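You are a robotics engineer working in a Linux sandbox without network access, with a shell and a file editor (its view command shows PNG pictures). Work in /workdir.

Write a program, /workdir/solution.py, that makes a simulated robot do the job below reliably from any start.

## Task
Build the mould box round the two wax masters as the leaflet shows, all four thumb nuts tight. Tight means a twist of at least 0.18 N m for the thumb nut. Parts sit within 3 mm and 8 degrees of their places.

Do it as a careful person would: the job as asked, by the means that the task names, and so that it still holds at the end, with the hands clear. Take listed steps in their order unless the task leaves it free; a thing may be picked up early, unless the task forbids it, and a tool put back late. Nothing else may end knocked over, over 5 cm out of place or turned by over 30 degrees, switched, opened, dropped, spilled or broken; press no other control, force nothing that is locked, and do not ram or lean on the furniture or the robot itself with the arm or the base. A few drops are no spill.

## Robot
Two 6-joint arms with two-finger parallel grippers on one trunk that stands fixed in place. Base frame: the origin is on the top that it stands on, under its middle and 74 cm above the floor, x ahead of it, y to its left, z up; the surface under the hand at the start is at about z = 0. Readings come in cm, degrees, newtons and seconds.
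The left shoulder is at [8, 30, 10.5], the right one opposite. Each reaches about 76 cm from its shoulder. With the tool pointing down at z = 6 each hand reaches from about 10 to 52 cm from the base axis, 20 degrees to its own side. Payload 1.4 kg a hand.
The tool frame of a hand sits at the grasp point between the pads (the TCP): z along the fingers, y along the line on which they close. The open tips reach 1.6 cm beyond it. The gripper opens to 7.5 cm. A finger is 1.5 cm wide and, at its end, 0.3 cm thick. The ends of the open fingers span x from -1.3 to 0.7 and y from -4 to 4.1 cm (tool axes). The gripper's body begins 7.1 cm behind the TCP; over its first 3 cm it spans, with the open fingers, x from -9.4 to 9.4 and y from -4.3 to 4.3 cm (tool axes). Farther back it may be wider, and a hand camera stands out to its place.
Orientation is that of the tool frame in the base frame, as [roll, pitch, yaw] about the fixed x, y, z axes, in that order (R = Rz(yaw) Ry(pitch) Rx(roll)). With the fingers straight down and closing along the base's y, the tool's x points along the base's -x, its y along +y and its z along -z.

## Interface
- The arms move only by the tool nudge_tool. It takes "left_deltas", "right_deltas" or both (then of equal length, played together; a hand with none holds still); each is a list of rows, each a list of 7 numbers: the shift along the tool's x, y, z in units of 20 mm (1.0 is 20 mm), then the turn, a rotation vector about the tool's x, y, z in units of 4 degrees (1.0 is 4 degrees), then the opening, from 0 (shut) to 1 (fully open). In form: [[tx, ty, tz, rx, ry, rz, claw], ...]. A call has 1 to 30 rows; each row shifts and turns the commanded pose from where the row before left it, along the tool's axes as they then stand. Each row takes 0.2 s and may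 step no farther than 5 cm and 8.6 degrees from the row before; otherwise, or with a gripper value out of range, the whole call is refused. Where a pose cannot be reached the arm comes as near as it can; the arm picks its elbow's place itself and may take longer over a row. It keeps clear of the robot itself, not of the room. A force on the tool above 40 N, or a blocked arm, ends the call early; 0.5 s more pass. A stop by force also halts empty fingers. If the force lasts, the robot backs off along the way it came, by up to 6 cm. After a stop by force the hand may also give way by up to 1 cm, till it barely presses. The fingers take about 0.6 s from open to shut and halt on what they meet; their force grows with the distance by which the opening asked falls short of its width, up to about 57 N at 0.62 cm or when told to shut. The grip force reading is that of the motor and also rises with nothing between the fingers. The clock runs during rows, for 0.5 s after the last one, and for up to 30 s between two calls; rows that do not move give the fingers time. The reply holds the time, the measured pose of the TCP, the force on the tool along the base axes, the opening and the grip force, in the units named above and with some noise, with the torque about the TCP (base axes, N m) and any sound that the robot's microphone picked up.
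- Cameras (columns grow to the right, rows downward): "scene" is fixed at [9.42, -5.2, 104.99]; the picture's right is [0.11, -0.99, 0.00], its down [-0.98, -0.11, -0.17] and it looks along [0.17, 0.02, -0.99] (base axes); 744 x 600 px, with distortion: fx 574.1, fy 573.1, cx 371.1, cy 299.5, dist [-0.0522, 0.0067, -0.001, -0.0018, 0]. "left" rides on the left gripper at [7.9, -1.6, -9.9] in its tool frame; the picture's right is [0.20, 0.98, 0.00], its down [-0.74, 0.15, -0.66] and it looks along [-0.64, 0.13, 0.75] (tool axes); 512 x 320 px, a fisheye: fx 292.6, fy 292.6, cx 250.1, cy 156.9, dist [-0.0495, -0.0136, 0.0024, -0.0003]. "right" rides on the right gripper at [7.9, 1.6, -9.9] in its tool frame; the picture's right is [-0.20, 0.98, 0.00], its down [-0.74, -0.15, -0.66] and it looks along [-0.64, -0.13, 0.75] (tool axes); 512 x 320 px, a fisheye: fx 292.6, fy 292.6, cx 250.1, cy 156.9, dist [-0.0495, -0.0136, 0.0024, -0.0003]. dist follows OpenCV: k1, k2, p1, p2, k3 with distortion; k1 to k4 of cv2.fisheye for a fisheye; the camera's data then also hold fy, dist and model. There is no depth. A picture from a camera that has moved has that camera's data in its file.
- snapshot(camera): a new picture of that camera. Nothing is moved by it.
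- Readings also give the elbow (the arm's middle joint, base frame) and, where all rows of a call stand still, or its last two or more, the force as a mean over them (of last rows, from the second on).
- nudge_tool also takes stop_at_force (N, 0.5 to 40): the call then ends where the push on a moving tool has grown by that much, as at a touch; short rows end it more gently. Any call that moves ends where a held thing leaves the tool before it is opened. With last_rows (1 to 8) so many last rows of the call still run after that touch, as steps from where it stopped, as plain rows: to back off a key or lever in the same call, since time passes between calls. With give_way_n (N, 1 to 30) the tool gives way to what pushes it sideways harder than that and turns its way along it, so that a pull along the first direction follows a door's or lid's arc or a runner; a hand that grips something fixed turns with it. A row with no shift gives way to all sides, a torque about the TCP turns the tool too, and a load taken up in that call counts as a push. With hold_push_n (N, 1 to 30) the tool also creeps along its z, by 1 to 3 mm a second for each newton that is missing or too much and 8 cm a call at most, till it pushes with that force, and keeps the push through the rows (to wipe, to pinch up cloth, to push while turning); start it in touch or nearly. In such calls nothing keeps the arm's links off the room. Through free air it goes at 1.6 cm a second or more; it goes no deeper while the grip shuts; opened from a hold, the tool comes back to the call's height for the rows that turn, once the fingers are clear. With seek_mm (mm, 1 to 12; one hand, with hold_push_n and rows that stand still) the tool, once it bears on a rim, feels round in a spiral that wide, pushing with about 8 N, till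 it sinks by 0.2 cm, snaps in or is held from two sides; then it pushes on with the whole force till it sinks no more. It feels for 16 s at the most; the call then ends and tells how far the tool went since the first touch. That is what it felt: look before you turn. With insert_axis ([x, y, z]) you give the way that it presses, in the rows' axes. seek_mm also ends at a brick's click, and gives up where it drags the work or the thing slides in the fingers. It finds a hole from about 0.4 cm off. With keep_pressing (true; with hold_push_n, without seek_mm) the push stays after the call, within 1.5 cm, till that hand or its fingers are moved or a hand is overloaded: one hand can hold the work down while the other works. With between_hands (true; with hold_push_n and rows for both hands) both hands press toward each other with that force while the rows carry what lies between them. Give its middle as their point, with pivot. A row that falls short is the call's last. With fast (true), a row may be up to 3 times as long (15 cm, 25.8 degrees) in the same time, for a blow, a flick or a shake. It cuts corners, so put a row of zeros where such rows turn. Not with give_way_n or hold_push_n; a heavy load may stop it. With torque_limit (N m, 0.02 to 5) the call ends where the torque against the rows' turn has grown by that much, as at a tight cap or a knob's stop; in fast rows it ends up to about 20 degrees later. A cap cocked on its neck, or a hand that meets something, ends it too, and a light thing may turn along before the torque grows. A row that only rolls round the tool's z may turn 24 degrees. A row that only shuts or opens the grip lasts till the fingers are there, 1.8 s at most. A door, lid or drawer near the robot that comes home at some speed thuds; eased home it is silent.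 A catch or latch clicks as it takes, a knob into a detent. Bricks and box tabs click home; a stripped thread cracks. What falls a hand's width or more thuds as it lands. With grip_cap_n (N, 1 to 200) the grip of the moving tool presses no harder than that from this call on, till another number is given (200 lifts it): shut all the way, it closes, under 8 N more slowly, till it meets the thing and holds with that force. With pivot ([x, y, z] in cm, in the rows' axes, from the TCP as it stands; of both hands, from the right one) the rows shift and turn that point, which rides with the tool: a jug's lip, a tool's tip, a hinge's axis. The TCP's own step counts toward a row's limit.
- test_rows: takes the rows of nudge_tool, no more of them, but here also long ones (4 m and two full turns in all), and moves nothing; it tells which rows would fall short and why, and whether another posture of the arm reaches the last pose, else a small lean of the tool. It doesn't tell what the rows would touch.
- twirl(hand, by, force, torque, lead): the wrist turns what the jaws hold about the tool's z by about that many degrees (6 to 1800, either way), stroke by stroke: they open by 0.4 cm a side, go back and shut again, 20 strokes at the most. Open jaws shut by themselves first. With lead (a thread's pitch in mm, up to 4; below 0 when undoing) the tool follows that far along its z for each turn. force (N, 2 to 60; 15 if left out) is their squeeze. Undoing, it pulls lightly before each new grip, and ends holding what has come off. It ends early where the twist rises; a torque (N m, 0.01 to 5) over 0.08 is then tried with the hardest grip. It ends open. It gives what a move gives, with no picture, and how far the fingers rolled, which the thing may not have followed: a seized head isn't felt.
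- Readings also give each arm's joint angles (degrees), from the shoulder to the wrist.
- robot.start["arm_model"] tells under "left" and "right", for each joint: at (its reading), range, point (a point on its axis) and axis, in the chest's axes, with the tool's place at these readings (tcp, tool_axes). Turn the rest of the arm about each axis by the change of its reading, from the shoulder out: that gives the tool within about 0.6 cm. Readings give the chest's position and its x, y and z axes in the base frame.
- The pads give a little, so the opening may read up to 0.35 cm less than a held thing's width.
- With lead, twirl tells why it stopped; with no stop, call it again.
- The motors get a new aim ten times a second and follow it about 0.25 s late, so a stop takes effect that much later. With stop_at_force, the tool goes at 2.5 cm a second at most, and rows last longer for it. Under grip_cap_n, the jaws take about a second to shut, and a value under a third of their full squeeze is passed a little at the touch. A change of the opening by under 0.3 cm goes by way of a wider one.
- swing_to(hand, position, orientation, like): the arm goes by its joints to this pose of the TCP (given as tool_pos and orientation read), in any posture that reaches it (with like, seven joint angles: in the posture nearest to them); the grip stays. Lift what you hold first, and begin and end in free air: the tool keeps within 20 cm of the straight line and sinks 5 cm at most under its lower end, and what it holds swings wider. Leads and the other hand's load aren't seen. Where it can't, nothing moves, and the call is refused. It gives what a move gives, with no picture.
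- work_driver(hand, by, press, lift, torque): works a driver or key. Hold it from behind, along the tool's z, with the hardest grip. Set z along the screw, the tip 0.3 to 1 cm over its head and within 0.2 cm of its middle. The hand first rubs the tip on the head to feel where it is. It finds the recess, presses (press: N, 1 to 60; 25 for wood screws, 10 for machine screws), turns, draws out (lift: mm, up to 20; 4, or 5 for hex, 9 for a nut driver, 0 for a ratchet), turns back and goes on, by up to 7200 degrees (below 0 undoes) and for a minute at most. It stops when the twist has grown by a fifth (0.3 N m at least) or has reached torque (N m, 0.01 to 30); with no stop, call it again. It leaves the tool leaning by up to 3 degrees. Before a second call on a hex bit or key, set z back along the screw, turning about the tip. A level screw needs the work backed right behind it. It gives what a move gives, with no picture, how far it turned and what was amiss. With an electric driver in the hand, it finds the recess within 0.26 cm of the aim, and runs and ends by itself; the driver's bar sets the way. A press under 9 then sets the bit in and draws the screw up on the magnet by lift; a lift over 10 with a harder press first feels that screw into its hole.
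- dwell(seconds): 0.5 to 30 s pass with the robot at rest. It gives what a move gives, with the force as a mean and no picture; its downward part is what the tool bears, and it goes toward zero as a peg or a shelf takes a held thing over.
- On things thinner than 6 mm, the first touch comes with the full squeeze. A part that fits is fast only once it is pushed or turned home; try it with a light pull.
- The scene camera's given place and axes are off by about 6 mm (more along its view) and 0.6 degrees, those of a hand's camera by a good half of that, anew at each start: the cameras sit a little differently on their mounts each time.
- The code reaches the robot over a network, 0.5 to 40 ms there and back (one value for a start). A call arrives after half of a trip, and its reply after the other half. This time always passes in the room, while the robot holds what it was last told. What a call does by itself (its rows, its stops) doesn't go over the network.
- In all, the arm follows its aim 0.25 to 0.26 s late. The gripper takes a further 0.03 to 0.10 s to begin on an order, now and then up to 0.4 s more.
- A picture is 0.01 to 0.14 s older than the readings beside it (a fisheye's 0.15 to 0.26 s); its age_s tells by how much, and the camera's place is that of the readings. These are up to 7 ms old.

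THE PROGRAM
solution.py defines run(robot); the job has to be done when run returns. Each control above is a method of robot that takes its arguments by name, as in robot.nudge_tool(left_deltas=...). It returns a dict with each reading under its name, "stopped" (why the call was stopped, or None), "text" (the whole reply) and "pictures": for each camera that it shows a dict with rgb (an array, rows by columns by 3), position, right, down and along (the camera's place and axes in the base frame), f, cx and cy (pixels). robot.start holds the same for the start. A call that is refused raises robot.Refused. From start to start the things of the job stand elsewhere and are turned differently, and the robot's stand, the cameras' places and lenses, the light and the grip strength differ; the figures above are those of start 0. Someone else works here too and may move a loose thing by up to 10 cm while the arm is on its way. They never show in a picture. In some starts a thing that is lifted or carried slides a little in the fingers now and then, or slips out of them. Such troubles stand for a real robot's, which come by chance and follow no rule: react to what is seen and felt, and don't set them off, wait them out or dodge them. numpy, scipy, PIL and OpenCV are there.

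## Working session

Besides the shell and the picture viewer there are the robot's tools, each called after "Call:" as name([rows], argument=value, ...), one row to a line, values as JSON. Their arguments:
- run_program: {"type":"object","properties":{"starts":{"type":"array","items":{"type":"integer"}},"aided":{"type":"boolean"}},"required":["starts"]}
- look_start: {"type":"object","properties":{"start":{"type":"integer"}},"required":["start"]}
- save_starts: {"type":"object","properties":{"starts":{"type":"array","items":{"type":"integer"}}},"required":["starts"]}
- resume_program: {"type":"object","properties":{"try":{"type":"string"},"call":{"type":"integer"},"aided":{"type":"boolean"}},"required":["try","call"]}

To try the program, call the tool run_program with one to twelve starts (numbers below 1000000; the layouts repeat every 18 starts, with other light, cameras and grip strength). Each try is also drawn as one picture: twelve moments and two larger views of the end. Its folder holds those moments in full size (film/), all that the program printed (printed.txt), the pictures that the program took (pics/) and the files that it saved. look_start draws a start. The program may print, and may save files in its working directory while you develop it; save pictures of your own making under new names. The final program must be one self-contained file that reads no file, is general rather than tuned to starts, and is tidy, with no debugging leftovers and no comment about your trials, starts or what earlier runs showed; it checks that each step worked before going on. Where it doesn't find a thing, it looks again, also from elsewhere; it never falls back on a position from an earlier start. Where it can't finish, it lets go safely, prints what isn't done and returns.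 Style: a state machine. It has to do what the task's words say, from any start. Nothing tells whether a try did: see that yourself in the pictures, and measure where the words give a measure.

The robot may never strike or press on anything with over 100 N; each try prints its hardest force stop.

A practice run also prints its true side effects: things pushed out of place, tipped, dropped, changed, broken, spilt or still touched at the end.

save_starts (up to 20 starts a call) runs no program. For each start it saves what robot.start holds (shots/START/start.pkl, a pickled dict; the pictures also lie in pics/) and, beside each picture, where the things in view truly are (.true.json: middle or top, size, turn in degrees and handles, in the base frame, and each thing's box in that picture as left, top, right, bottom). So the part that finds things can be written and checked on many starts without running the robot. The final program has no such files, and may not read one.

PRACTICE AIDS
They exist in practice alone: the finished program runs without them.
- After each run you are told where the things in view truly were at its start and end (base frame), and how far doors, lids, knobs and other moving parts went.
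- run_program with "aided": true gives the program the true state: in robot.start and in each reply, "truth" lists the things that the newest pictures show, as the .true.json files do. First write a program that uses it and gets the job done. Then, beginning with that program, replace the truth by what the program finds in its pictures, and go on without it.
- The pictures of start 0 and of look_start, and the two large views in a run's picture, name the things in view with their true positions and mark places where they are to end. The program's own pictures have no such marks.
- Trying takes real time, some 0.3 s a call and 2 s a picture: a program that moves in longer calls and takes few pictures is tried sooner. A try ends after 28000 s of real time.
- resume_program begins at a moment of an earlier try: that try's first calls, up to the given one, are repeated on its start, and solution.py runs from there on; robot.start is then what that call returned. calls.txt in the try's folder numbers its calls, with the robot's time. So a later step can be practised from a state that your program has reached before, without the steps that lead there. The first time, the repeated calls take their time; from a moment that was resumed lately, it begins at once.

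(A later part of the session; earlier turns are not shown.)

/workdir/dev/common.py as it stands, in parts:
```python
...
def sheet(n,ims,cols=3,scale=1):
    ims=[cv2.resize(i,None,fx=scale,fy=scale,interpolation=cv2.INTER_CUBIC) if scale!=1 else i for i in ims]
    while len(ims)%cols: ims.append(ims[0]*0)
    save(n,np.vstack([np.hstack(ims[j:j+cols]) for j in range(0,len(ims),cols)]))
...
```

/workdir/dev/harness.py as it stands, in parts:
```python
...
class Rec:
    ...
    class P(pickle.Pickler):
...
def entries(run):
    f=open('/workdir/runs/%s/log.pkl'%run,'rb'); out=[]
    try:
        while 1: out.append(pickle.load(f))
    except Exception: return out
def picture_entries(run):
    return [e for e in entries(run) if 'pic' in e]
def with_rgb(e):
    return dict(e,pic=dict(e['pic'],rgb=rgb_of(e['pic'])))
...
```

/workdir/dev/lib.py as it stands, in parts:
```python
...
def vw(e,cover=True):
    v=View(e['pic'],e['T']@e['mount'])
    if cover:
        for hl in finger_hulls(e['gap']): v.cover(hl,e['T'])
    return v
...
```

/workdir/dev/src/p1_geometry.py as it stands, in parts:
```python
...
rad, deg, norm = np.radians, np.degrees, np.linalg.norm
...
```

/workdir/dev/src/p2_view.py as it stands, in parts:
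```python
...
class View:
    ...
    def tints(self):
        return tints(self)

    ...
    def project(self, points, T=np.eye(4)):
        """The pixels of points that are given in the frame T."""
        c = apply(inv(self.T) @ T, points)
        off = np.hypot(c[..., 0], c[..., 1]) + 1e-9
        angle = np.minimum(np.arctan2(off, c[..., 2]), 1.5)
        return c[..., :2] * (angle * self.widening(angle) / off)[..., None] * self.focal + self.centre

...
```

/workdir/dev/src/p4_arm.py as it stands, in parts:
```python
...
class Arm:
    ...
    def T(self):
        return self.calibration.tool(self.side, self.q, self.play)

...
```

```bash
cd /workdir/dev; cat src/p2* src/p3*; cat harness.py
```

```text
# ======================================================================================
# Pictures, and the fitting of edge models to them
# ======================================================================================

# How lightness, greenness and warmth change across an edge, from the inside out.
OPPONENTS = np.array([(1 / 3, -1, 1), (1 / 3, 2, 0), (1 / 3, -1, -1)], np.float32)
ANY, LIGHTER, DARKER, GREENER = (0, 0, 0), (1, 0, 0), (-1, 0, 0), (0, 1, 0)
WARMER, COOLER = (0, 0, 0.5), (0, 0, -0.5)


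def sample(image, uv):
    flat = uv.reshape(len(uv), -1, 2).astype(np.float32)
    values = cv2.remap(image, flat[..., 0], flat[..., 1], cv2.INTER_LINEAR, borderMode=cv2.BORDER_REPLICATE)
    return values.reshape(uv.shape[:-1] + image.shape[2:])


class View:
    """A fisheye picture with the camera's pose T, and boxes that hide what lies behind them."""

    def __init__(self, picture, T, hiders=()):
        self.T, self.hiders = T, list(hiders)
        self.focal = np.array([picture["f"], picture.get("fy", picture["f"])])
        self.centre = np.array([picture["cx"], picture["cy"]])
        self.bend = np.array(picture["dist"][:4])
        self.rgb = picture["rgb"]
        self.smooth = cv2.GaussianBlur(self.rgb.astype(np.float32), (0, 0), 0.5) + 10
        self.colour = np.log(self.smooth) @ OPPONENTS
        self.open = np.zeros(self.rgb.shape[:2], np.uint8)
        self.open[3:-3, 3:-3] = 1

    @cached_property
    def tints(self):
        return tints(self)

    def widening(self, angle):
        return np.polyval(np.r_[self.bend[::-1], 1], angle * angle)

    def project(self, points, T=np.eye(4)):
        """The pixels of points that are given in the frame T."""
        c = apply(inv(self.T) @ T, points)
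        off = np.hypot(c[..., 0], c[..., 1]) + 1e-9
        angle = np.minimum(np.arctan2(off, c[..., 2]), 1.5)
        return c[..., :2] * (angle * self.widening(angle) / off)[..., None] * self.focal + self.centre

    def rays(self, uv):
        m = (np.asarray(uv, float) - self.centre) / self.focal
        off = norm(m, axis=-1) + 1e-9
        angle = off
        for _ in range(10):
            angle = off / self.widening(angle)
        return np.concatenate([m * (np.sin(angle) / off)[..., None], np.cos(angle)[..., None]], -1) @ self.T[:3, :3].T

    def on_level(self, uv, z):
        """Where the pixels' rays meet the height z."""
        rays = self.rays(uv)
        return self.T[:3, 3] + rays * ((z - self.T[2, 3]) / np.minimum(rays[..., 2:], -1e-3))

    def shows(self, uv):
        u, v = np.moveaxis(np.rint(uv).astype(int), -1, 0)
        return self.open[np.clip(v, 0, self.open.shape[0] - 1), np.clip(u, 0, self.open.shape[1] - 1)] > 0

    def cover(self, corners, T, margin=3):
        """Leaves out the pixels of a convex body."""
        hull = cv2.convexHull(np.rint(self.project(corners, T)).astype(np.int32))
        cv2.fillConvexPoly(self.open, hull, 0)
        cv2.polylines(self.open, [hull], True, 0, 2 * margin + 1)


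def edges_at(points, along, outward, change):
    """Rows of: a point of an edge, the edge's direction, its outer side, and the change of colour."""
    return np.hstack([np.broadcast_to(np.asarray(a, float), np.shape(points)) for a in (points, along, outward, change)])


def line(a, b, outward, change, pitch=0.25):
    a, b = np.array(a, float), np.array(b, float)
    count = max(1, round(norm(b - a) / pitch))
    return edges_at(a + np.outer((np.arange(count) + 0.5) / count, b - a), (b - a) / norm(b - a), outward, change)


def ring(centre, radius, change, count=24):
    angle = (np.arange(count) + 0.5) / count * 2 * np.pi
    out = np.c_[np.cos(angle), np.sin(angle), 0 * angle]
    return edges_at(centre + radius * out, np.cross(Z, out), out, change)


def flanks(x, y, radius, low, high, eye, change, pitch=0.15):
    """The two outlines of an upright cylinder."""
    towards = np.arctan2(eye[1] - y, eye[0] - x)
    half = np.arccos(min(1.0, radius / np.hypot(eye[0] - x, eye[1] - y)))
    outs = [rz(towards + side * half)[:, 0] for side in (-1, 1)]
    return np.vstack([line((x, y, low) + radius * o, (x, y, high) + radius * o, o, change, pitch) for o in outs])


def turned(edges, T):
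    return np.hstack([apply(T, edges[:, :3]), edges[:, 3:6] @ T[:3, :3].T, edges[:, 6:9] @ T[:3, :3].T, edges[:, 9:]])


def facing(edges, eye):
    return np.sum((eye - edges[:, :3]) * edges[:, 6:9], axis=1) > 0


@dataclass
class Box:
    T: np.ndarray
    half: np.ndarray
    round: bool = False

    @cached_property
    def bounds(self):
        extent = np.abs(self.T[:3, :3]) @ self.half
        return self.T[:3, 3] - extent, self.T[:3, 3] + extent

    def distance(self, points):
        points = np.abs((points - self.T[:3, 3]) @ self.T[:3, :3])
        if self.round:
            points = np.stack([norm(points[..., :2], axis=-1), 0 * points[..., 1], points[..., 2]], -1)
        beyond = points - self.half
        return norm(np.maximum(beyond, 0), axis=-1) + np.minimum(beyond.max(axis=-1), 0)

    def hides(self, points, eye):
        points, eye = apply(inv(self.T), points), apply(inv(self.T), eye)
        way = np.where(np.abs(eye - points) < 1e-9, 1e-9, eye - points)
        a, b = (0.03 - self.half - points) / way, (self.half - 0.03 - points) / way
        enter, leave = np.minimum(a, b).max(axis=-1), np.maximum(a, b).min(axis=-1)
        return (leave > np.maximum(enter, 0)) & (enter < 1)

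    def at(self, T):
        return Box(T @ self.T, self.half, self.round)

    def points(self, pitch=1.0):
        axes = [np.linspace(-h, h, int(2 * h / pitch) + 2) for h in self.half]
        points = np.stack(np.meshgrid(*axes), -1).reshape(-1, 3)
        if self.round:
            points[:, :2] *= np.minimum(1, self.half[0] / (norm(points[:, :2], axis=1, keepdims=True) + 1e-9))
        return apply(self.T, points)


def block(length, width, low, high, x=0.0, y=0.0):
    return Box(upright(x, y, (low + high) / 2), np.array([length, width, high - low]) / 2)


def drum(diameter, low, high, x=0.0, y=0.0):
    return Box(upright(x, y, (low + high) / 2), np.array([diameter, diameter, high - low]) / 2, True)


def unhidden(points, eye, boxes):
    free = np.ones(len(points), bool)
    for box in boxes:
        free &= ~box.hides(points, eye)
    return free


class Outline:
    """The edges of a model at pose T that the view should show, in pixels."""

    def __init__(self, view, model, T, hiders=()):
        edges = model(apply(inv(T), view.T[:3, 3]))
        self.total = len(edges)
        free = view.shows(view.project(edges[:, :3], T)) & unhidden(apply(T, edges[:, :3]), view.T[:3, 3], hiders)
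        edges = edges[free]
        self.view, self.points, self.change = view, edges[:, :3], edges[:, 9:]
        self.uv = view.project(self.points, T)
        along = view.project(self.points + 0.02 * edges[:, 3:6], T) - self.uv
        self.along = along / (norm(along, axis=1, keepdims=True) + 1e-9)
        across = self.along[:, ::-1] * [-1, 1]
        outward = view.project(self.points + 0.02 * edges[:, 6:9], T) - self.uv
        self.across = across * np.where(np.sum(outward * across, axis=1, keepdims=True) < 0, -1, 1)

    def contrast(self, difference):
        """How strongly colour differences, (edges, places, 3), speak for these edges."""
        return np.where(self.change.any(axis=1)[:, None], np.einsum("epc,ec->ep", difference, self.change),
                        0.7 * norm(difference, axis=2))

    def best_shift(self, reach):
        """The shift in pixels that lays the outline best on the picture, and its mean contrast (0 to 1)."""
        steps = np.arange(-reach, reach + 0.1, 1.5)
        shifts = np.stack(np.meshgrid(steps, steps), -1).reshape(-1, 2)
        places, side = self.uv[:, None] + shifts, 1.5 * self.across[:, None]
        contrast = self.contrast(sample(self.view.colour, places + side) - sample(self.view.colour, places - side))
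        score = (np.clip(contrast / 0.15, -0.3, 1) * self.view.shows(places)).mean(axis=0)
        return shifts[score.argmax()], score.max()

    def find(self, reach):
        """For each edge point the matching pixel across it, and how far it can be trusted."""
        steps = np.arange(-reach - 1.5, reach + 1.6, 0.5)
        places = self.uv[:, None] + steps[:, None] * self.across[:, None]
        profile = sum(sample(self.view.smooth, places + k * self.along[:, None]) for k in (-1.2, 0, 1.2))
        contrast = self.contrast((profile[:, 3:] - profile[:, :-3]) / profile.mean(axis=1, keepdims=True) @ OPPONENTS)
        steps = (steps[3:] + steps[:-3])[1:-1] / 2
        before, here, after = contrast[:, :-2], contrast[:, 1:-1], contrast[:, 2:]
        merit = (here >= after) * (here > before) * np.sqrt(np.clip(here, 0, 0.3)) * np.exp(-(steps / reach) ** 2)
        pick = np.arange(len(merit)), merit.argmax(axis=1)
        a, b, c = before[pick], here[pick], after[pick]
        offset = steps[pick[1]] + 0.5 * np.clip(0.5 * (a - c) / np.minimum(a - 2 * b + c, -1e-9), -0.5, 0.5)
        found = self.uv + offset[:, None] * self.across
        return found, (merit[pick] > 0) * self.view.shows(found) * np.clip((b - 0.025) / 0.06, 0, 1)

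    def slopes(self, T):
        """Pixels that each edge moves across itself per step of the model."""
        here = self.view.project(self.points, T)
        g = np.stack([np.sum((self.view.project(self.points + 0.01 * e, T) - here) * self.across, axis=1)
                      for e in (X, Y, Z)], 1) / 0.01
        return np.hstack([g, np.cross(self.points, g)])


@dataclass
class Fit:
    T: np.ndarray
    information: np.ndarray = field(default_factory=lambda: np.zeros((6, 6)))
    pull: np.ndarray = field(default_factory=lambda: np.zeros(6))
    agreement: float = 0.0
    share: float = 0.0              # of the model's edges that are in view


def fit_edges(view, model, guess, doubt, search=0, reaches=(4, 2.5, 2), hiders=(), start=None):
    """The pose of an edge model that suits both the picture and a guess with the covariance doubt.

    Blur makes a thing look a little thicker or thinner all round; that is fitted too, and left out."""
    prior = np.linalg.inv(doubt)
    T = guess if start is None else start
    fit, swell = Fit(T), 0.0
    for reach in ([None] if search else []) + list(reaches):
        outline = Outline(view, model, T, hiders)
        if len(outline.uv) < 8:
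            return Fit(T)
        if reach is None:
            found, trust, slack = outline.uv + outline.best_shift(search)[0], np.ones(len(outline.uv)), 50.0
        else:
            (found, trust), slack = outline.find(reach), reach / 3
        for _ in range(4):
            miss = np.sum((found - view.project(outline.points, T)) * outline.across, axis=1)
            weight = trust / (1 + ((miss - swell) / slack) ** 2)
            J, share = outline.slopes(T), weight / (weight.sum() + 10)
            weighted = weight[:, None] * (J - share @ J)
            information, pull = weighted.T @ J, weighted.T @ miss
            step = np.linalg.solve(information + prior, pull + prior @ step_between(T, guess))
            T, swell = T @ step_by(step), np.clip(share @ (miss - J @ step), -0.7, 0.7)
        agreement = np.mean(trust * np.exp(-(miss - swell) ** 2 / 2))
        fit = Fit(T, information, pull - information @ step, float(agreement), len(miss) / outline.total)
    return fit

# ======================================================================================
# What the things look like. Each model gives the edges seen from an eye in its own frame.
# ======================================================================================

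PLATE_TOP, STUD_TOP, PIN_TOP = 1.6, 8.13, 2.25
STUDS = [(x, y) for x in (4.0, -4.0) for y in (6.0, -6.0)]
PINS = [(0.0, 2.6), (0.0, -2.6)]
PLATE_BOXES = [block(14, 18, 0, PLATE_TOP)] + [block(0.8, 0.8, PLATE_TOP, 5.2, x, y) for x, y in STUDS]
PLATE_BOXES += [drum(0.55, 5.2, STUD_TOP, x, y) for x, y in STUDS]
FRAME_BARS = [block(14.4, 2, 0, 0.8, 0, y) for y in (4.2, -4.2)] + [block(2.4, 10.4, 0, 0.8, x, 0) for x in (6, -6)]


def finger_edges(gap):
    def model(eye):
        edges = []
        for side in (-1, 1):
            def at(x, thick, z):
                return x, side * (gap / 2 + thick), z
            edges += [line(at(0.475, 0.35, 1.18), at(0.475, 0.68, -0.72), side * Y, LIGHTER, 0.15),
                      line(at(0.48, 0.93, -1.48), at(0.49, 1.835, -3.69), side * Y, LIGHTER, 0.17),
                      line(at(0.475, 0.06, 1.616), at(0.475, 0.22, 1.616), Z, LIGHTER, 0.03),
                      line(at(0.2, -0.026, 1.576), at(-0.6, -0.026, 1.461), -side * Y, LIGHTER, 0.15),
                      line(at(-1.2, -0.007, 1.0), at(-3.6, 0.115, -1.74), -side * Y, LIGHTER, 0.25)]
        return np.vstack(edges)
    return model


def finger_hulls(gap):
    """The corners of the convex pieces of both fingers and of the rail above them."""
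    sections = [(1.62, -0.8, 0.31), (-0.97, -2.9, 0.73), (-4.6, -7.5, 2.25), (-5.8, -9.0, 2.35)]
    hulls = [[(x, side * (gap / 2 + y), z) for z, back, thick in pair for x in (0.5, back) for y in (0, thick)]
             for side in (-1, 1) for pair in zip(sections, sections[1:])]
    return hulls + [[(x, y, z) for x in (0.6, -9) for y in (-5, 0, 5) for z in (-4.9, -8)]]


def plate_edges(eye):
    edges = []
    for out, along, reach, half in ((X, Y, 7, 9), (-X, Y, 7, 9), (Y, X, 9, 7), (-Y, X, 9, 7)):
        a, b = reach * out - half * along, reach * out + half * along
        side_seen = eye @ out > reach + 0.1 * eye[2]
        if side_seen:
            edges += [line(a + PLATE_TOP * Z, b + PLATE_TOP * Z, out, DARKER, 0.4), line(a + 0.37 * Z, b + 0.37 * Z, out, (0.5, 0.7, 0), 0.8)]
        elif eye @ out < reach + 0.02 * eye[2]:
            edges.append(line(a + PLATE_TOP * Z, b + PLATE_TOP * Z, out, GREENER, 0.4))
    edges = np.vstack(edges)
    return edges[unhidden(edges[:, :3], eye, PLATE_BOXES[1:])]


def stud_edges(eye, studs=STUDS):
    """The threaded ends of the studs."""
    edges = []
    for x, y in studs:
        top = ring(np.array([x, y, STUD_TOP]), 0.25, ANY, 14)
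        edges += [flanks(x, y, 0.25, 7.0, STUD_TOP - 0.1, eye, ANY), top[~facing(top, eye)]]
    return np.vstack(edges)


def shank_edges(eye, studs=STUDS):
    """Where the studs' square shanks meet the plate."""
    edges = np.vstack([turned(line((0.35, -0.3, 0), (0.35, 0.3, 0), X, LIGHTER, 0.15), upright(x, y, PLATE_TOP, k * np.pi / 2))
                       for x, y in studs for k in range(4)])
    return edges[facing(edges, eye)]


def quartered(edges):
    return np.vstack([turned(edges, upright(0, 0, 0, k * np.pi / 2)) for k in range(4)])


def rim(radius, z, bulge=0.0, rise=0.0, turn=0.0):
    """Points round a body; five petals make them bulge and rise."""
    angle = np.linspace(0, 2 * np.pi, round(radius * 32), endpoint=False)
    petal = np.abs(np.cos(2.5 * (angle - turn))) - 0.64
    out = radius + bulge * petal
    return np.c_[out * np.cos(angle), out * np.sin(angle), z + rise * petal]


def outline_of(rims, eye, change):
    """The parts of a body's rims that make its outline."""
    axes = np.linalg.svd(eye[None])[2]
    seen = [(points - eye) @ axes.T for points in rims]
    flat = [(c[:, 1] + 1j * c[:, 2]) / c[:, 0] for c in seen]
    edges = []
    for points, own in zip(rims, flat):
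        free = np.ones(len(own), bool)
        for other in flat:
            if other is not own:
                a, b = own - other.mean(), other - other.mean()
                free &= np.abs(a) > np.interp(np.angle(a), np.angle(b), np.abs(b), period=2 * np.pi)
        along = np.roll(points, -1, axis=0) - np.roll(points, 1, axis=0)
        along /= norm(along, axis=1, keepdims=True)
        edges.append(edges_at(points, along, np.cross(along, Z), change)[free])
    return np.vstack(edges)


def hole(x, y, z, radius, change=DARKER, count=14):
    edges = ring(np.array([x, y, z]), radius, change, count)
    edges[:, 6:9] *= -1
    return edges


def nut_edges(eye):
    rims = outline_of([rim(1.262, 0.55), rim(1.262, 1.6)], eye, COOLER)
    return np.vstack([rims, flanks(0, 0, 1.262, 0.7, 1.5, eye, COOLER, 0.4), hole(0, 0, 1.6, 0.3)])


def rose_edges(eye):
    return outline_of([rim(1.4, 0), rim(1.89, 1.86, 0.23, 0.81), rim(1.48, 2.37, 0.35, 0.23, 0.5)], eye, (0, 0.5, -0.3))


def daisy_edges(eye):
    return np.vstack([outline_of([rim(1.38, 0), rim(1.907, 1.38)], eye, COOLER), ring(2.06 * Z, 0.57, (0.5, 0.8, -0.3))])


def post_edges(eye):
    grey = (-0.6, 0.8, 0)
    top = [line((1.1, y, 4.5), (1.1, y + 0.6, 4.5), X, grey, 0.15) for y in (-1.04, 0.44)]
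    top += [line((0.71, -0.24, 4.5), (0.71, 0.24, 4.5), X, grey, 0.16), line((0.47, -0.4, 4.5), (0.47, 0.4, 4.5), -X, DARKER, 0.2)]
    edges = [quartered(np.vstack(top))]
    for k in range(4):
        T = upright(0, 0, 0, k * np.pi / 2)
        x, y, _ = apply(inv(T), eye)
        if x > 1.1 + 0.25 * abs(y) + 0.15 * abs(eye[2] - 2):
            face = [line((1.1, s * 0.25, 0.3), (1.1, s * 0.25, 3.7), -s * Y, ANY, 0.5) for s in (-1, 1)]
            face += [line((1.1, s * 1.1, 0.3), (1.1, s * 1.1, 4.2), s * Y, ANY, 0.5) for s in (-1, 1) if s * y < 1.1]
            face += [line((1.1, s, 0), (1.1, s + 0.6, 0), -Z, ANY, 0.2) for s in (-1.0, 0.4)]
            edges.append(turned(np.vstack(face), T))
    return np.vstack(edges)


def wall_edges(length, foot):
    """Foot: whether the lower edge is free. The top of a wall looks pale along its far side."""
    def model(eye):
        x, face, change = length / 2, np.copysign(1, eye[1]), (0, 0.3, -0.7)
        edges = [line((-x, face * y, 4.4), (x, face * y, 4.4), face * np.sign(y) * Y, change, 0.3) for y in (0.19, -0.14)]
        edges += [line((-x, face * 0.19, 0), (x, face * 0.19, 0), -Z, ANY, 0.4)] if foot and abs(eye[1]) > 1 else []
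        for end in (-1, 1):
            if end * eye[0] > x + 0.5:
                edges += [line((end * x, s * 0.19, 0.6), (end * x, s * 0.19, 4.3), s * Y, change, 0.3) for s in (-1, 1)]
                edges += [line((end * x, -0.1, 0), (end * x, 0.1, 0), -Z, change, 0.02)] if foot else []
            else:
                edges.append(line((end * x, -0.1, 4.4), (end * x, 0.1, 4.4), end * X, change, 0.02))
                if abs(eye[1]) > 1:
                    edges.append(line((end * x, face * 0.19, 0.6), (end * x, face * 0.19, 4.3), end * X, change, 0.3))
        return np.vstack(edges)
    return model


def frame_edges(eye):
    edges = [hole(x, y, 0.8, 0.38) for x in (-6, 6) for y in (-4, 4)]
    for out, along, reach, half in ((X, Y, 7.2, 5.2), (Y, X, 5.2, 7.2), (X, Y, -4.8, 3.2), (Y, X, -3.2, 4.8)):
        for o in (out, -out):
            a, b = reach * o - half * along, reach * o + half * along
            side_seen = eye @ o > reach
            edges.append(line(a + (0 if side_seen else 0.8) * Z, b + (0 if side_seen else 0.8) * Z, o, WARMER, 0.4))
    edges = np.vstack(edges)
    return edges[unhidden(edges[:, :3], eye, FRAME_BARS)]
"""development only: logs calls, checkpoints the job at each change of state"""
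import pickle,glob,os,time,json,traceback
import numpy as np
class Rec:
    def __init__(s,robot,base=0): s.r=robot; s.start=robot.start; s.Refused=robot.Refused; s.n=base; s.job=None; s.state=''; s.f=open('log.pkl','wb'); s.clock=0
    def __getattr__(s,n):
        f=getattr(s.r,n)
        def g(**k):
            r=f(**k); s.n+=1; s.clock=r.get('clock',s.clock); j=s.job
            e=dict(n=s.n,call=n,args=k,r={a:b for a,b in r.items() if a!='pictures'},state=s.state)
            if j is not None:
                H=getattr(j,'held',None); e['held']=H and (H.kind.name,H.T); e['plate']=j.calibration.plate
                if n=='snapshot' and k['camera'] in j.arms:
                    a=j.arms[k['camera']]; p=r['pictures'][a.side]; p['call']=s.n; p['run']=os.getcwd(); os.makedirs('own',exist_ok=True); np.save('own/%d.npy'%s.n,p['rgb'])
                    e.update(pic={a:b for a,b in p.items() if a!='rgb'},h=a.side,T=a.T,mount=a.mount,gap=a.gap,q=a.q,play=a.play,things=[(t.kind.name,t.T) for t in j.things])
                elif n!='snapshot': e['before']={h:a.T for h,a in j.arms.items()}
            pickle.dump(e,s.f); s.f.flush()
            if r.get('stopped'): s.note('  >>',str(r['stopped'])[:150])
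            extra=[l for l in r['text'].split('\n') if n!='snapshot' and l and not l.startswith(('clock','left_','right_','chest','stops so far','left joints','right joints','stopped'))]
            if extra: s.note('  >>',' '.join(extra)[:120])
            return r
        return g
def rgb_of(p):
    return np.load('%s/own/%d.npy'%(p['run'],p['call']))
def dump(job,name,G):
    kinds={id(v):k for k,v in G.items() if type(v).__name__=='Kind'}
    class P(pickle.Pickler):
        def persistent_id(s,o):
            if isinstance(o,Rec): return ('robot',)
            if id(o) in kinds: return ('kind',kinds[id(o)])
            if isinstance(o,dict) and 'rgb' in o and 'call' in o: return ('pic',{a:b for a,b in o.items() if a!='rgb'})
            if isinstance(o,type) and G.get(o.__name__) is o: return ('class',o.__name__)
        def reducer_override(s,o):
            if G.get(type(o).__name__) is type(o): return (object.__new__,(type(o),),o.__dict__)
            return NotImplemented
    P(open(name,'wb')).dump(job)
def restore(name,G,robot=None):
    class U(pickle.Unpickler):
        def persistent_load(s,i):
            if i[0]=='robot': return robot
            if i[0] in('kind','class'): return G[i[1]]
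            return dict(i[1],rgb=rgb_of(i[1]))
    return U(open(name,'rb')).load()
def entries(run):
    f=open('/workdir/runs/%s/log.pkl'%run,'rb'); out=[]
    try:
        while 1: out.append(pickle.load(f))
    except Exception: return out
def picture_entries(run):
    return [e for e in entries(run) if 'pic' in e]
def with_rgb(e):
    return dict(e,pic=dict(e['pic'],rgb=rgb_of(e['pic'])))
def watch(G,robot,resume=None):
    """runs the job's states with logging; resume=(run,call)"""
    np.set_printoptions(precision=2,suppress=True,linewidth=200)
    r=Rec(robot,resume[1] if resume else 0); os.makedirs('ck',exist_ok=True); k=0
    tr=open('trace.txt','w')
    def note(*a): print(r.n,*a,file=tr,flush=True)
    G['note']=r.note=note
    import builtins; shown=[0]
    def few(*a):
        shown[0]+=1
        if shown[0]<=5 or str(a[0]).startswith(('Not done','The mould')): builtins.print(*a)
    G['print']=few
    if resume:
        name=sorted(glob.glob('/workdir/runs/%s/ck/%04d_*'%resume))[resume[2] if len(resume)>2 else -1] if len(resume)==2 else sorted(glob.glob('/workdir/runs/%s/ck/%04d_*_%s'%resume))[-1]
        job=restore(name,G,r); state=getattr(job,os.path.basename(name).split('_',2)[2])
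    else: job=G['Job'](r); state=job.survey
    r.job=job
    try:
        while state and r.clock<2000 and job.troubles<9:
            k+=1; r.state=state.__name__; note('==',r.state,'%.0f'%r.clock); dump(job,'ck/%04d_%03d_%s'%(r.n,k,r.state),G)
            state=job.step(state) if hasattr(job,'step') else state()
    except Exception: print(traceback.format_exc()[-900:])
    dump(job,'ck/%04d_%03d_end'%(r.n,k+1),G); print('clock %.0f cpu %.0f calls %d'%(r.clock,time.process_time(),r.n))
```

```bash
cd /workdir/runs; grep -nE "TROUBLE|task|stock" 026_start16/trace.txt | cut -c1-260; tail -12 026_start16/trace.txt | cut -c1-200; cat 026_start16/printed.txt | tail -5
```

```text
16:70 == take_stock 139
17:70 stock [32.08  4.7   0.01] [59.5  7. ] 61.5 [('leaflet', [59.5, 7.0]), ('nut', [26.9, 22.5]), ('nut', [39.7, 23.4]), ('nut', [44.8, 26.1]), ('post', [28.6, 37.4]), ('post', [44.4, 39.9]), ('rose', [12.2, -1.6]), ('daisy', [18.8, -8.6]), ('post', [17.2, 38
133:187 task rose [12.02 -1.48 -0.  ] left cost 2.6 tilt 10 [0.  2.6 1.6] sweep 0 seat
159:217 task daisy [18.46 -8.44 -0.  ] left cost 2.6 tilt 10 [ 0.  -2.6  1.6] sweep 0 seat
185:242 task post [28.59 37.39  0.02] left cost 1.7 tilt 10 [4.  6.  1.6] sweep 0 seat
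211:273 task post [44.38 39.61  0.03] left cost 1.8 tilt 10 [-4.   6.   1.6] sweep 0 seat
237:298 task post [16.99 38.79  0.02] left cost 2.0 tilt 10 [-4.  -6.   1.6] sweep 0 seat
312   in hand 0.70 share 0.60 [0.05 0.05 0.01] [-0.05 -0.02  0.26] gap 2.12
312   in hand 0.72 share 0.60 [-0.07  0.08  0.26] [-0.17  0.89  0.29] gap 2.12
318    at [-0.09  0.06  6.94] lean 0.4 [0.7, -0.1, -0.8] gap 2.12
321    at [ 0.   -0.01  6.09] lean 0.2 [0.4, -0.9, 0.5] gap 2.12
322    at [ 0.04 -0.06  5.55] lean 0.1 [0.9, -3.6, 1.3] gap 2.12
323    at [ 0.13 -0.18  0.02] lean 1.1 [1.2, -1.1, 1.5] gap 2.12
323 == release 570
325 == inspect 574
326 sight 0.78 share 0.22 [ 0.03 -0.    0.02]
326 PLACED post 0.78 share 0.93 [ 0.01 -0.04  0.07] lean 0.2
326 == choose 574
326 == finish 574
Not done: post, long wall, long wall, short wall, short wall, frame, nut, nut, nut, nut
clock 578 cpu 54 calls 327
```

```bash
cd /workdir/runs; for s in 9 11 18; do echo "--- $s"; grep -E "TROUBLE|task|>>" 026_start$s/trace.txt | cut -c1-170 | grep -B2 -A1 -E "TROUBLE" | head -40; done
```

```text
--- 9
480 task nut [10.56 14.93 -0.  ] right cost 2.8 tilt 10 [-4.  -6.   7.7] sweep 220 seat
486   >> right hand out of reach, approached as far as the arm can: row 4 (row 4: the arm would meet the robot's body; short by 0
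486 TROUBLE out of reach
488 task nut [10.47 14.79  0.12] right cost 2.4 tilt 0 [-4.  -6.   7.7] sweep 230 seat
490   >> right hand out of reach, approached as far as the arm can: row 11 (row 11: the arm would meet the other arm; short by 0.
490 TROUBLE out of reach
492 task nut [10.47 14.79  0.12] right cost 2.4 tilt 0 [-4.  -6.   7.7] sweep 230 seat
494   >> right hand out of reach, approached as far as the arm can: row 4 (row 4: the arm would meet the other arm; short by 0.4 
494 TROUBLE out of reach
495 task nut [10.47 14.79  0.12] right cost 2.5 tilt 10 [-4.  -6.   7.7] sweep 230 seat
499   >> right hand out of reach, approached as far as the arm can: row 5 (row 5: the arm would meet the other arm; short by 0.5 
499 TROUBLE out of reach
501 task nut [10.49 14.81  0.11] right cost 2.5 tilt 0 [-4.  -6.   7.7] sweep 230 seat
505   >> right hand out of reach, approached as far as the arm can: row 5 (row 5: the arm would meet the robot's body; short by 0
505 TROUBLE out of reach
507 task nut [10.44 14.82  0.1 ] right cost 2.6 tilt 0 [-4.  -6.   7.7] sweep 230 seat
508 TROUBLE there is no free way
510 task nut [10.44 14.82  0.1 ] right cost 2.9 tilt 0 [-4.  -6.   7.7] sweep 230 seat
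514   >> right hand out of reach, approached as far as the arm can: row 3 (row 3: the arm would meet the robot's body; short by 0
514 TROUBLE out of reach
516 task nut [10.51 14.83  0.1 ] right cost 2.7 tilt 10 [-4.  -6.   7.7] sweep 220 seat
517 TROUBLE there is no free way
519 task nut [10.51 14.83  0.1 ] right cost 3.1 tilt 10 [-4.  -6.   7.7] sweep 230 seat
520 TROUBLE there is no free way
--- 11
129 task post [ 8.79 13.8   0.01] right cost 1.9 tilt 10 [-4.  -6.   1.6] sweep 0 seat
134   >> right hand out of reach, approached as far as the arm can: row 4 (row 4: the arm would meet the robot's body; short by 0
134 TROUBLE out of reach
136 task post [42.6   1.69  0.13] right cost 2.2 tilt 19 [ 4.  -6.   1.6] sweep 0 seat
--
218 task post [ 8.64 14.23  0.25] right cost 2.6 tilt 10 [-4.  -6.   1.6] sweep 0 seat
223   >> right hand out of reach, approached as far as the arm can: row 4 (row 4: the arm would meet the robot's body; short by 0
223 TROUBLE out of reach
225 task post [ 8.94 14.18  0.16] right cost 2.7 tilt 30 [-4.  -6.   1.6] sweep 0 seat
227   >> right hand out of reach, approached as far as the arm can: row 3 (row 3: the arm would meet the other arm; short by 0.4 
227 TROUBLE out of reach
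228 task post [ 8.94 14.18  0.16] right cost 3.8 tilt 10 [-4.  -6.   1.6] sweep 0 seat
230   >> right hand out of reach, approached as far as the arm can: row 1 (row 1: the arm would meet the other arm; short by 1.2 
230 TROUBLE out of reach
231 task post [ 8.94 14.18  0.16] right cost 4.1 tilt 10 [-4.  -6.   1.6] sweep 0 seat
235   >> right hand out of reach, approached as far as the arm can: row 4 (row 4: the arm would meet the robot's body; short by 1
235 TROUBLE out of reach
237 task post [ 9.   14.13  0.19] right cost 4.1 tilt 10 [-4.  -6.   1.6] sweep 0 seat
238 TROUBLE there is no free way
240 task post [ 9.   14.13  0.19] right cost 4.2 tilt 52 [-4.  -6.   1.6] sweep 0 seat
247 TROUBLE the post is not between the fingers
249 task post [ 8.94 14.15  0.17] left cost 4.2 tilt 30 [-4.  -6.   1.6] sweep 0 seat
--- 18
178 task post [21.39 17.37 -0.02] right cost 2.1 tilt 19 [ 4.  -6.   1.6] sweep 0 seat
205 task post [45.84 30.33  0.05] left cost 2.5 tilt 19 [4.  6.  1.6] sweep 0 seat
218 TROUBLE there is no free way
220 TROUBLE there is no free way
227   >> left hand out of reach, approached as far as the arm can: row 4 (row 4: joint 4 at its end (1 is at the shoulder); short
227 TROUBLE out of reach
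229 task post [45.77 30.29  0.2 ] left cost 2.2 tilt 19 [4.  6.  1.6] sweep 0 seat
--
474   >> stopped in row 5 (right hand): the torque grew by the amount asked; the commanded pose is now the measured one
493 task nut [25.11 30.84 -0.01] left cost 3.2 tilt 10 [-4.   6.   7.7] sweep 190 seat
497 TROUBLE the nut is not where it was
502 task nut [31.26 32.06 -0.01] left cost 2.7 tilt 10 [-4.   6.   7.7] sweep 190 seat
--
682 task nut [14.24 22.41  0.01] right cost 4.7 tilt 45 [ 4.  -6.   7.7] sweep 149 seat
688   >> right hand out of reach, approached as far as the arm can: row 6 (row 6: the arm would meet the robot's body; short by 0
688 TROUBLE out of reach
690 task nut [14.1  22.05  0.11] right cost 5.3 tilt 45 [ 4.  -6.   7.7] sweep 149 seat
697 TROUBLE the nut is not between the fingers
699 task nut [14.1  21.88  0.11] right cost 6.4 tilt 10 [ 4.  -6.   7.7] sweep 220 seat
```

```bash
cd /workdir/runs; grep stock 026_start16/trace.txt; cd ../dev; cat f3.py f4.py | head -40; cat g3.py g4.py | head -70; cat f1.py; cat dry.py
```

```text
70 == take_stock 139
70 stock [32.08  4.7   0.01] [59.5  7. ] 61.5 [('leaflet', [59.5, 7.0]), ('nut', [26.9, 22.5]), ('nut', [39.7, 23.4]), ('nut', [44.8, 26.1]), ('post', [28.6, 37.4]), ('post', [44.4, 39.9]), ('rose', [12.2, -1.6]), ('daisy', [18.8, -8.6]), ('post', [17.2, 38.9]), ('nut', [26.4, 30.6]), ('frame', [47.9, -2.3]), ('frame rest', [47.9, -2.3]), ('wall rest', [45.0, -24.5]), ('long wall', [51.3, -26.8]), ('long wall', [47.3, -25.1]), ('short wall', [42.6, -24.1]), ('short wall', [38.7, -22.6])]
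from f1 import *
import glob
def ck(run,n):
    f=[f for f in sorted(glob.glob('/workdir/runs/%s/ck/*'%run)) if int(os.path.basename(f)[:4])<n][-1]
    import lib; return harness.restore(f,vars(lib))
if __name__=='__main__':
  ims=[]
  for run in ('023_start7',):
    for e in harness.picture_entries(run):
        if e['n']>440 : break
        if e['state'] in('approach','grip'):
            j=ck(run,e['n']); t=j.task.thing
            if t.kind not in WALLS: continue
            v=vw(harness.with_rgb(e)); o=[]; fs=[]
            g=upright(*t.place[:2],.8,heading(t.T)); top=pose(None,(0,0,4.4)); A=carry_over(inv(top))
            for ln in (0,-9,9):
                f=fit_edges(v,t.kind.edges,g@top@pose(rx(rad(ln)))@inv(top),A@spread([.5,.5,.17],[2.5,.3,3])@A.T,20,(5,3,2,2))
                d=step_between(g@top,f.T@top); o.append('%.2f %s %.1f'%(f.agreement,d[:3],deg(d[3]))); fs.append(f)
            print(run[4:],e['n'],e['state'][0],' | '.join(o))
            f=max(fs,key=lambda f:f.agreement); ims.append(overlay(v,t.kind.edges,f.T,620,3)[:,160:-160])
  sheet('a',ims,5)
from f3 import *
import lib,time
def job_at(run,e):
    j=ck(run,e['n']); a=j.arm=j.arms[e['h']]; a.q,a.play,a.gap=e['q'],e['play'],e['gap']; return j,a,Shot(a.side,harness.with_rgb(e)['pic'],a.q,a.play,a.gap)
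if __name__=='__main__':
  L=[]; lib.note=lambda *a:L.append(' '.join(map(str,a)))
  for run in ('023_start3','023_start7','023_start15'):
    for e in harness.picture_entries(run):
        if e['n']>410 : break
        if e['state'] in('lift',) :
          for up in (0,.6,1.4):
            if up and e['held'][0] not in('long wall','short wall','frame') and run!='023_start3': continue
            j,a,sh=job_at(run,e); j.held.T=j.task.gripped=inv(a.T)@moved(a.T@j.task.gripped,up*Z); g0=j.task.gripped
            L.clear(); t=time.time(); j.check_hold(sh)
            d=(a.T@j.held.T-a.T@g0)[:3,3]
            if not up: print('\n'+run[4:],e['n'],e['held'][0],end=': ')
            print(L[0][10:14],L[1][10:14],'S' if len(L)>2 else '-',d+up*Z,'%.1f'%lean(a.T@j.held.T@inv(a.T@g0)),end=' | ')
from lib import *
import pickle,re
np.set_printoptions(precision=0,suppress=True,linewidth=200)
O=pickle.load(open('/workdir/runs/025_start12/probe.pkl','rb'))
def rows(t):
    m=re.search(r'short: row ([\d, ]+) \(',t); return [int(x) for x in m.group(1).split(',')] if m else []
def bad(t):
    if 6 not in rows(t): return 0
    return float(re.search(r'short by ([\d.]+) cm',t).group(1)) if rows(t)==[6] else 9
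if __name__=='__main__':
    for o in O:
        if o[0]=='left' and bad(o[-1])<1.2: print(round(o[2][0,3],1),o[1],rows(o[-1]),bad(o[-1]),'mine %.1f'%upper_arm_room('left',o[3],o[2]),end=' | ')
    print()
    print([(o[2][0,3].item(),o[1][0],o[1][2],bad(o[-1])) for o in O if o[0]=='right' and bad(o[-1])<1.4][:12])
from g3 import *
def pts(o): return apply(inv(pose(rz(o[3][0]),arm_base('left')))@o[2],hand_points('left',3.8))
L=[o for o in O if o[0]=='left' and bad(o[-1])<9]
def cyl(P,axis,lo,hi,r):
    a=P@axis; d=norm(P-np.outer(a,axis),axis=1)-r; e=np.maximum(lo-a,a-hi)
    return (np.hypot(np.maximum(d,0),np.maximum(e,0))+np.minimum(np.maximum(d,e),0))
rows_=[]
for o in L:
    P=pts(o); cam=np.arange(len(P))>=len(P)-4-len(Box(np.eye(4),np.full(3,1.6)).points(1.6))
    S=P-(2,0,0); ax=ry(o[3][1])[:,2]
    rows_.append((bad(o[-1]),cyl(P,Z,-10.5,-2,3.4).min(),cyl(S,Y,-3.8,3.8,3.4)[~cam].min(),cyl(S,ax,0,26,3)[~cam].min(),min(cyl(S,ax,0,26,3)[cam].min(),cyl(S,Y,-3.8,3.8,3.4)[cam].min()),o[1],o[2][0,3]))
rows_.sort(key=lambda r:min(r[1:4]))
for r in rows_:
    if (r[0]==0 and min(r[1:5])<1.2) or (r[0]>0 and min(r[1:4])>-0.6): print('%.1f | ped %.1f hous %.1f upper %.1f cam %.1f'%r[:5],r[5],r[6])
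from common import *
from lib import *
import harness,sys
K={k.name:k for k in (ROSE,DAISY,POST,LONG_WALL,SHORT_WALL,FRAME,NUT)}
def pics(run,ns,sc=1.6,over=True):
    E={e['n']:e for e in harness.picture_entries(run)}; ims=[]
    for n in ns:
        n=min(E,key=lambda k:abs(k-n)); e=harness.with_rgb(E[n]); v=vw(e); im=show(v,sc)
        if over and e['held']:
            k=K[e['held'][0]]; o=Outline(v,k.held_edges or k.edges,e['T']@e['held'][1]); dots(im,o.uv,sc,(255,0,255),1)
        cv2.putText(im,'%d %s'%(n,e['state']),(5,20),0,.7,(255,0,0),2); ims.append(im)
    return ims
if __name__=='__main__':
    sheet('a',pics(sys.argv[1],map(int,sys.argv[2:])),2)
from common import *
import lib,sys,time,traceback
from lib import *
from b1 import things
PL={0:(32.5,-5.5,-9.3),1:(32.5,-15.5,-5.8),2:(32.5,-15.5,-4.6),3:(32.5,4.5,4.5),4:(32.5,-5.5,-2),5:(32.5,-10.5,-11),6:(32.5,-.5,9),7:(27.5,-10.5,-4.5),8:(32.5,-5.5,-5),9:(32.5,4.5,7),10:(32.5,-5.5,-3),11:(27.5,-10.5,-9),12:(27.5,-.5,-2),13:(32.5,4.5,4.5),14:(32.5,-.5,0),15:(32.5,-.5,7),16:(32.5,4.5,7),17:(32.5,-5.5,-5.4)}
class Fake:
    class Refused(Exception): pass
    def __init__(s,st): s.start=st; s.T={h:read(st,h) for h in SIDES}; s.gap={h:7.5 for h in SIDES}; s.clock=0; s.n=0; s.state=''; s.pics=0
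    def reply(s):
        r=dict(stopped='torque' if s.state=='spin' and s.gap[s.job.arm.side]<3 and s.job.task.seat.proud<.01 else None,text='',clock=s.clock)
        for h,T in s.T.items(): r.update({h+'_tool_pos':T[:3,3],h+'_orientation':Rotation.from_matrix(T[:3,:3]).as_euler('xyz',degrees=True),h+'_finger_gap':s.gap[h],h+'_ft_force':np.zeros(3),h+'_ft_torque':np.array([0,0,.5*(s.gap[h]<3 and s.state=='tighten')])})
        return r
    def nudge_tool(s,**k):
        for h in SIDES:
            for r in k.get(h+'_deltas',[]):
                f=3 if k.get('fast') else 1; assert norm(r[:3])*2<5*f and norm(r[3:6])*4<8.6*f
                s.T[h]=s.T[h]@step_by(np.r_[np.array(r[:3])*2,rad(np.array(r[3:6])*4)]); s.clock+=.2
                s.gap[h]=r[6]*7.5 or (s.job.task.thing.kind.width if s.job.task else 2.5)
                if joints_for(h,s.T[h])[1]<-1: out.append('LIMIT:'+s.state)
        s.clock+=.5; s.n+=1; return s.reply()
    def snapshot(s,camera): s.pics+=1; return s.start
lib.FRICTION*=0
class Dry(Job):
    def view(s,*a): return View(s.robot.start['pictures']['left'],np.eye(4))
    def sight(s,*a): return True
    def locate(s,*a): return True
    def notice(s,*a): pass
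    def check_hold(s,*a): pass
    def measure_nut(s,*a): pass
    def inspect(s): s.task.seat.filled=True; return s.choose
    def push_home(s,at,st): s.arm.lead(at(st),[at(0)]); return True
    def start_thread(s,T):
        h=s.height; s.height=lambda:0; Job.start_thread(s,T); del s.height; return True
def note(*a):
    if a[0]=='task': out.append('%s%s%s/%s%s'%(a[1][0],a[3][0].upper(),a[4].split()[3],a[4].split()[1],'*' if a[-1]=='RELAY' else '')+('(%s)'%a[-2][6:] if a[1]=='nut' else ''))
    if a[0]=='spin': out.append('[%s%s:%d]'%(a[1][0].upper(),a[2][5:],a[4]))
lib.note=note
def setup(s):
    r=Fake(load(s)); j=r.job=Dry(r); x,y,ly=PL[s]
    j.calibration.guess_plate(upright(x,y),.1,.1); j.plate_known=True; j.room=[side_wall(y+59),block(20,300,0,100,81)]
    j.things=[Thing(WALL_REST,t.T) if t.kind.name=='rest' else t for t in things(s)]+[Thing(LEAFLET,upright(x+27,ly))]
    j.things+=[Thing(FRAME_REST,moved(t.T,-1.2*Z)) for t in j.things if t.kind is FRAME]
    return r,j
out=[]
for s in map(int,sys.argv[1:] if __name__=='__main__' else []):
    out=[]; t0=time.time(); r,j=setup(s)
    j.searches=9; st=j.choose; r.state='park'
    if j.missing(): j.steps=[[e for e in step if e.kind not in j.missing() or e is not [f for f in step if f.kind is e.kind][0]] for step in j.steps]
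    try:
        for a in j.arms.values(): j.park(a)
        while st: r.state=st.__name__; st=j.step(st)
    except Exception: traceback.print_exc()
    print(s,' '.join(out),'| %ds %d calls %d pics cpu %d'%(r.clock,r.n,r.pics,time.time()-t0),flush=True)
```

```bash
cd /workdir/dev; cat common.py | head -60; cat > h1.py <<'E'
from f1 import *
run='026_start16'; P=np.array([52.0,21.8,4.5]); ims=[]
for e in harness.picture_entries(run):
    if e['n']>133: break
    v=vw(harness.with_rgb(e)); uv=v.project(P[None])[0]
    if 20<uv[0]<492 and 20<uv[1]<300 and norm(P-v.T[:3,3])<55:
        u,w=uv.astype(int); im=np.pad(v.rgb,((60,60),(60,60),(0,0)))[w:w+120,u:u+120]; m=np.pad(v.tints['pale'].astype(np.uint8)*255,60)[w:w+120,u:u+120]
        im=cv2.resize(np.hstack([im,np.dstack([m]*3)]),None,fx=1.6,fy=1.6); cv2.putText(im,'%d %.0f'%(e['n'],norm(P-v.T[:3,3])),(5,20),0,.6,(255,0,0),2); ims.append(im)
print(len(ims)); sheet('a',ims[:20],4)
E
python3 h1.py
```

```text
import pickle, json, numpy as np, cv2
from PIL import Image
def load(s):
    d=pickle.load(open(f'/workdir/shots/{s}/start.pkl','rb'))
    return d
def truth(s,c='scene'):
    return json.load(open(f'/workdir/shots/{s}/pics/000_{c}.true.json'))['things']
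def save(n,im): Image.fromarray(im).save('/workdir/v/'+n+'.png')
def sheet(n,ims,cols=3,scale=1):
    ims=[cv2.resize(i,None,fx=scale,fy=scale,interpolation=cv2.INTER_CUBIC) if scale!=1 else i for i in ims]
    while len(ims)%cols: ims.append(ims[0]*0)
    save(n,np.vstack([np.hstack(ims[j:j+cols]) for j in range(0,len(ims),cols)]))
def log(run):
    import glob
    return pickle.load(open(glob.glob(f'/workdir/runs/{run}*/log.pkl')[0],'rb'))
import os
if os.path.exists('/workdir/v/a.png'): os.remove('/workdir/v/a.png')
29
```

View /workdir/v/a.png

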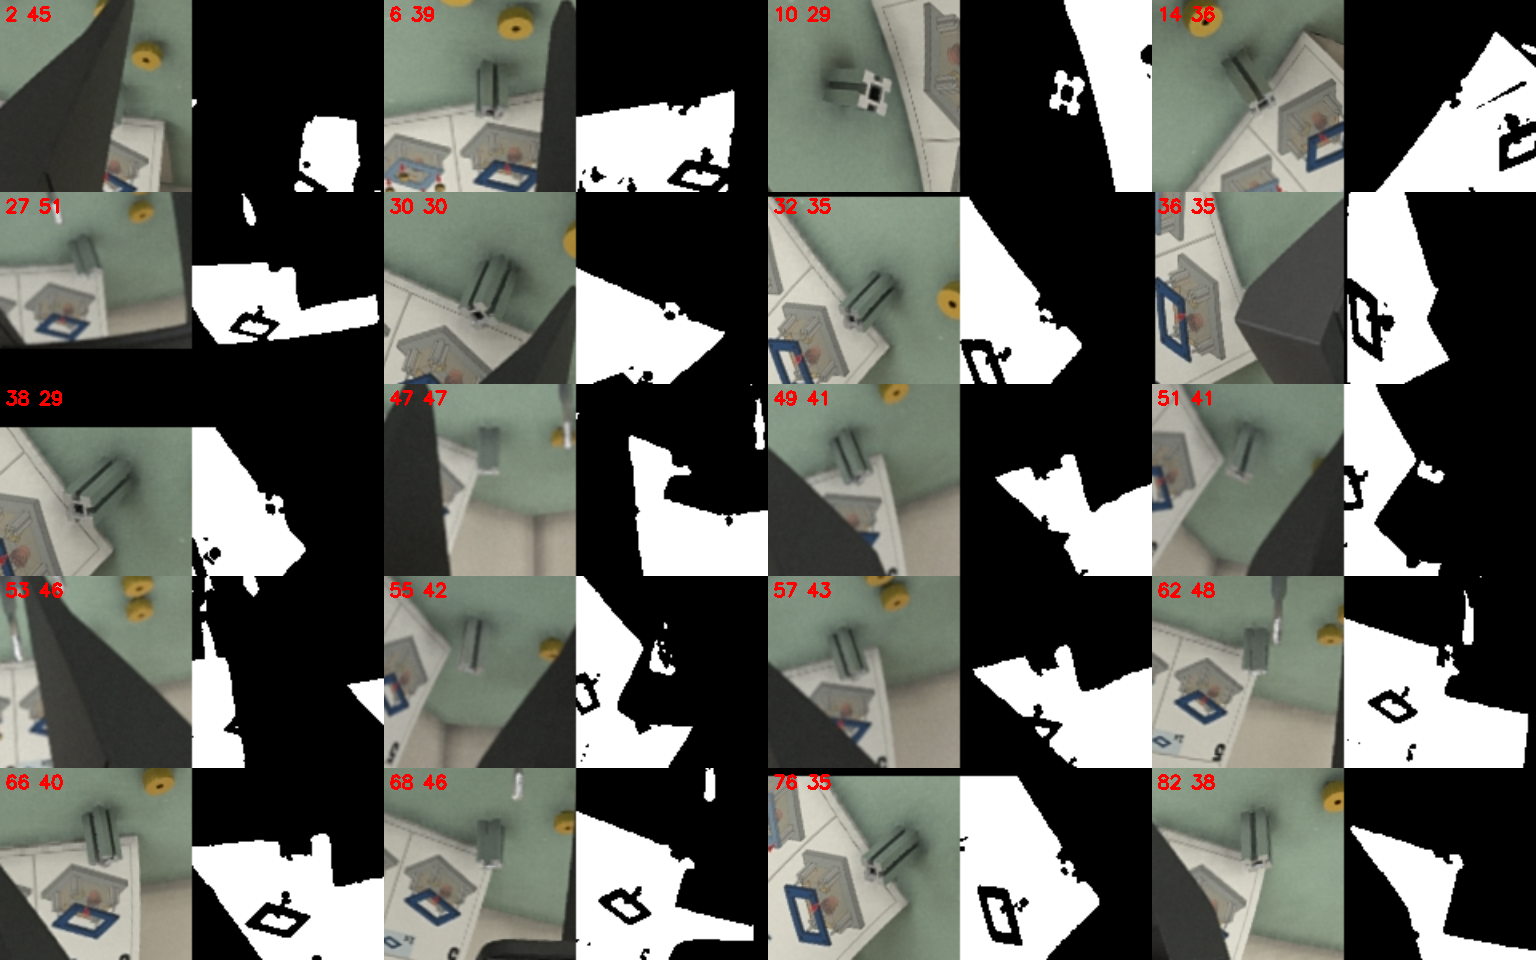

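```bash
cd /workdir/dev; cat lib.py | head -30; python3 - <<'E'
import harness
E=harness.entries('026_start16')
for e in E[:12]:
    if 'truth' in e['r']:
        t=e['r']['truth']; print(type(t),len(t)); print(t[:2] if isinstance(t,list) else t); break
E
ls /workdir/runs/026_start16; head -c 1500 /workdir/runs/026_start16/*.json 2>/dev/null | head -30
```

```text
import glob,os
for _f in sorted(glob.glob('/workdir/dev/src/p*.py')):
    exec(compile(open(_f).read(),_f,'exec'))
np.set_printoptions(precision=2,suppress=True,linewidth=200)
def read(r,h): return pose(Rotation.from_euler('xyz',r[h+'_orientation'],degrees=True).as_matrix(),r[h+'_tool_pos'])
def campose(p):
    u,_,vt=np.linalg.svd(np.array([p['right'],p['down'],p['along']]).T); return pose(u@vt,p['position'])
def show(v,sc=3,gam=.7): return cv2.resize((255*(v.rgb/255.)**gam).astype(np.uint8),None,fx=sc,fy=sc,interpolation=cv2.INTER_CUBIC)
def dots(im,uv,sc,col=(255,0,0),r=1):
    for u in (np.reshape(uv,(-1,2))+.5)*sc-.5:
        if np.abs(u).max()<9000: cv2.circle(im,(int(round(u[0])),int(round(u[1]))),r,col,-1)
    return im
def crop(im,uv,sc,w,h=None):
    h=h or w; u=(np.array(uv)*sc).astype(int); im=np.pad(im,((h,h),(w,w),(0,0))); u=np.clip(u,0,[im.shape[1]-2*w,im.shape[0]-2*h])
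    return im[u[1]+h//2:u[1]+h//2+h,u[0]+w//2:u[0]+w//2+w]
def vw(e,cover=True):
    v=View(e['pic'],e['T']@e['mount'])
    if cover:
        for hl in finger_hulls(e['gap']): v.cover(hl,e['T'])
    return v
def rect(v,T,z,half,n=480,grid=.5,gam=.7):
    g=np.linspace(-half,half,n); P=np.stack(np.meshgrid(g,-g),-1); P=np.dstack([P,np.full((n,n),z)])
    uv=v.project(P,T).astype(np.float32); im=cv2.remap((255*(v.rgb/255.)**gam).astype(np.uint8),uv[...,0],uv[...,1],cv2.INTER_CUBIC)
    for a in np.arange(-int(half/grid),int(half/grid)+1)*grid:
        for b in np.arange(-int(half/grid),int(half/grid)+1)*grid:
            cv2.circle(im,(int((a/half+1)/2*(n-1)),int((b/half+1)/2*(n-1))),2 if a==0 or b==0 else 1,(255,0,0),-1)
    return im
def overlay(v,model,T,w=320,sc=2.5,hiders=()):
    im=show(v,sc); o=Outline(v,model,T,hiders)
    if len(o.uv):
<class 'list'> 16
[{'name': 'red master rose', 'centre': [12.6, -1.6, 1.3], 'size': [3.7, 3.6, 2.6], 'yaw': -49.0, 'tilt': 0, 'foot_top_z': [0.0, 2.6]}, {'name': 'grooved post', 'centre': [52.0, 21.8, 2.3], 'size': [2.2, 2.2, 4.5], 'yaw': -126.0, 'tilt': 0, 'foot_top_z': [0.0, 4.5]}]
calls.txt
ck
film
film.png
log.pkl
own
pics
printed.txt
solution.py
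trace.txt
```

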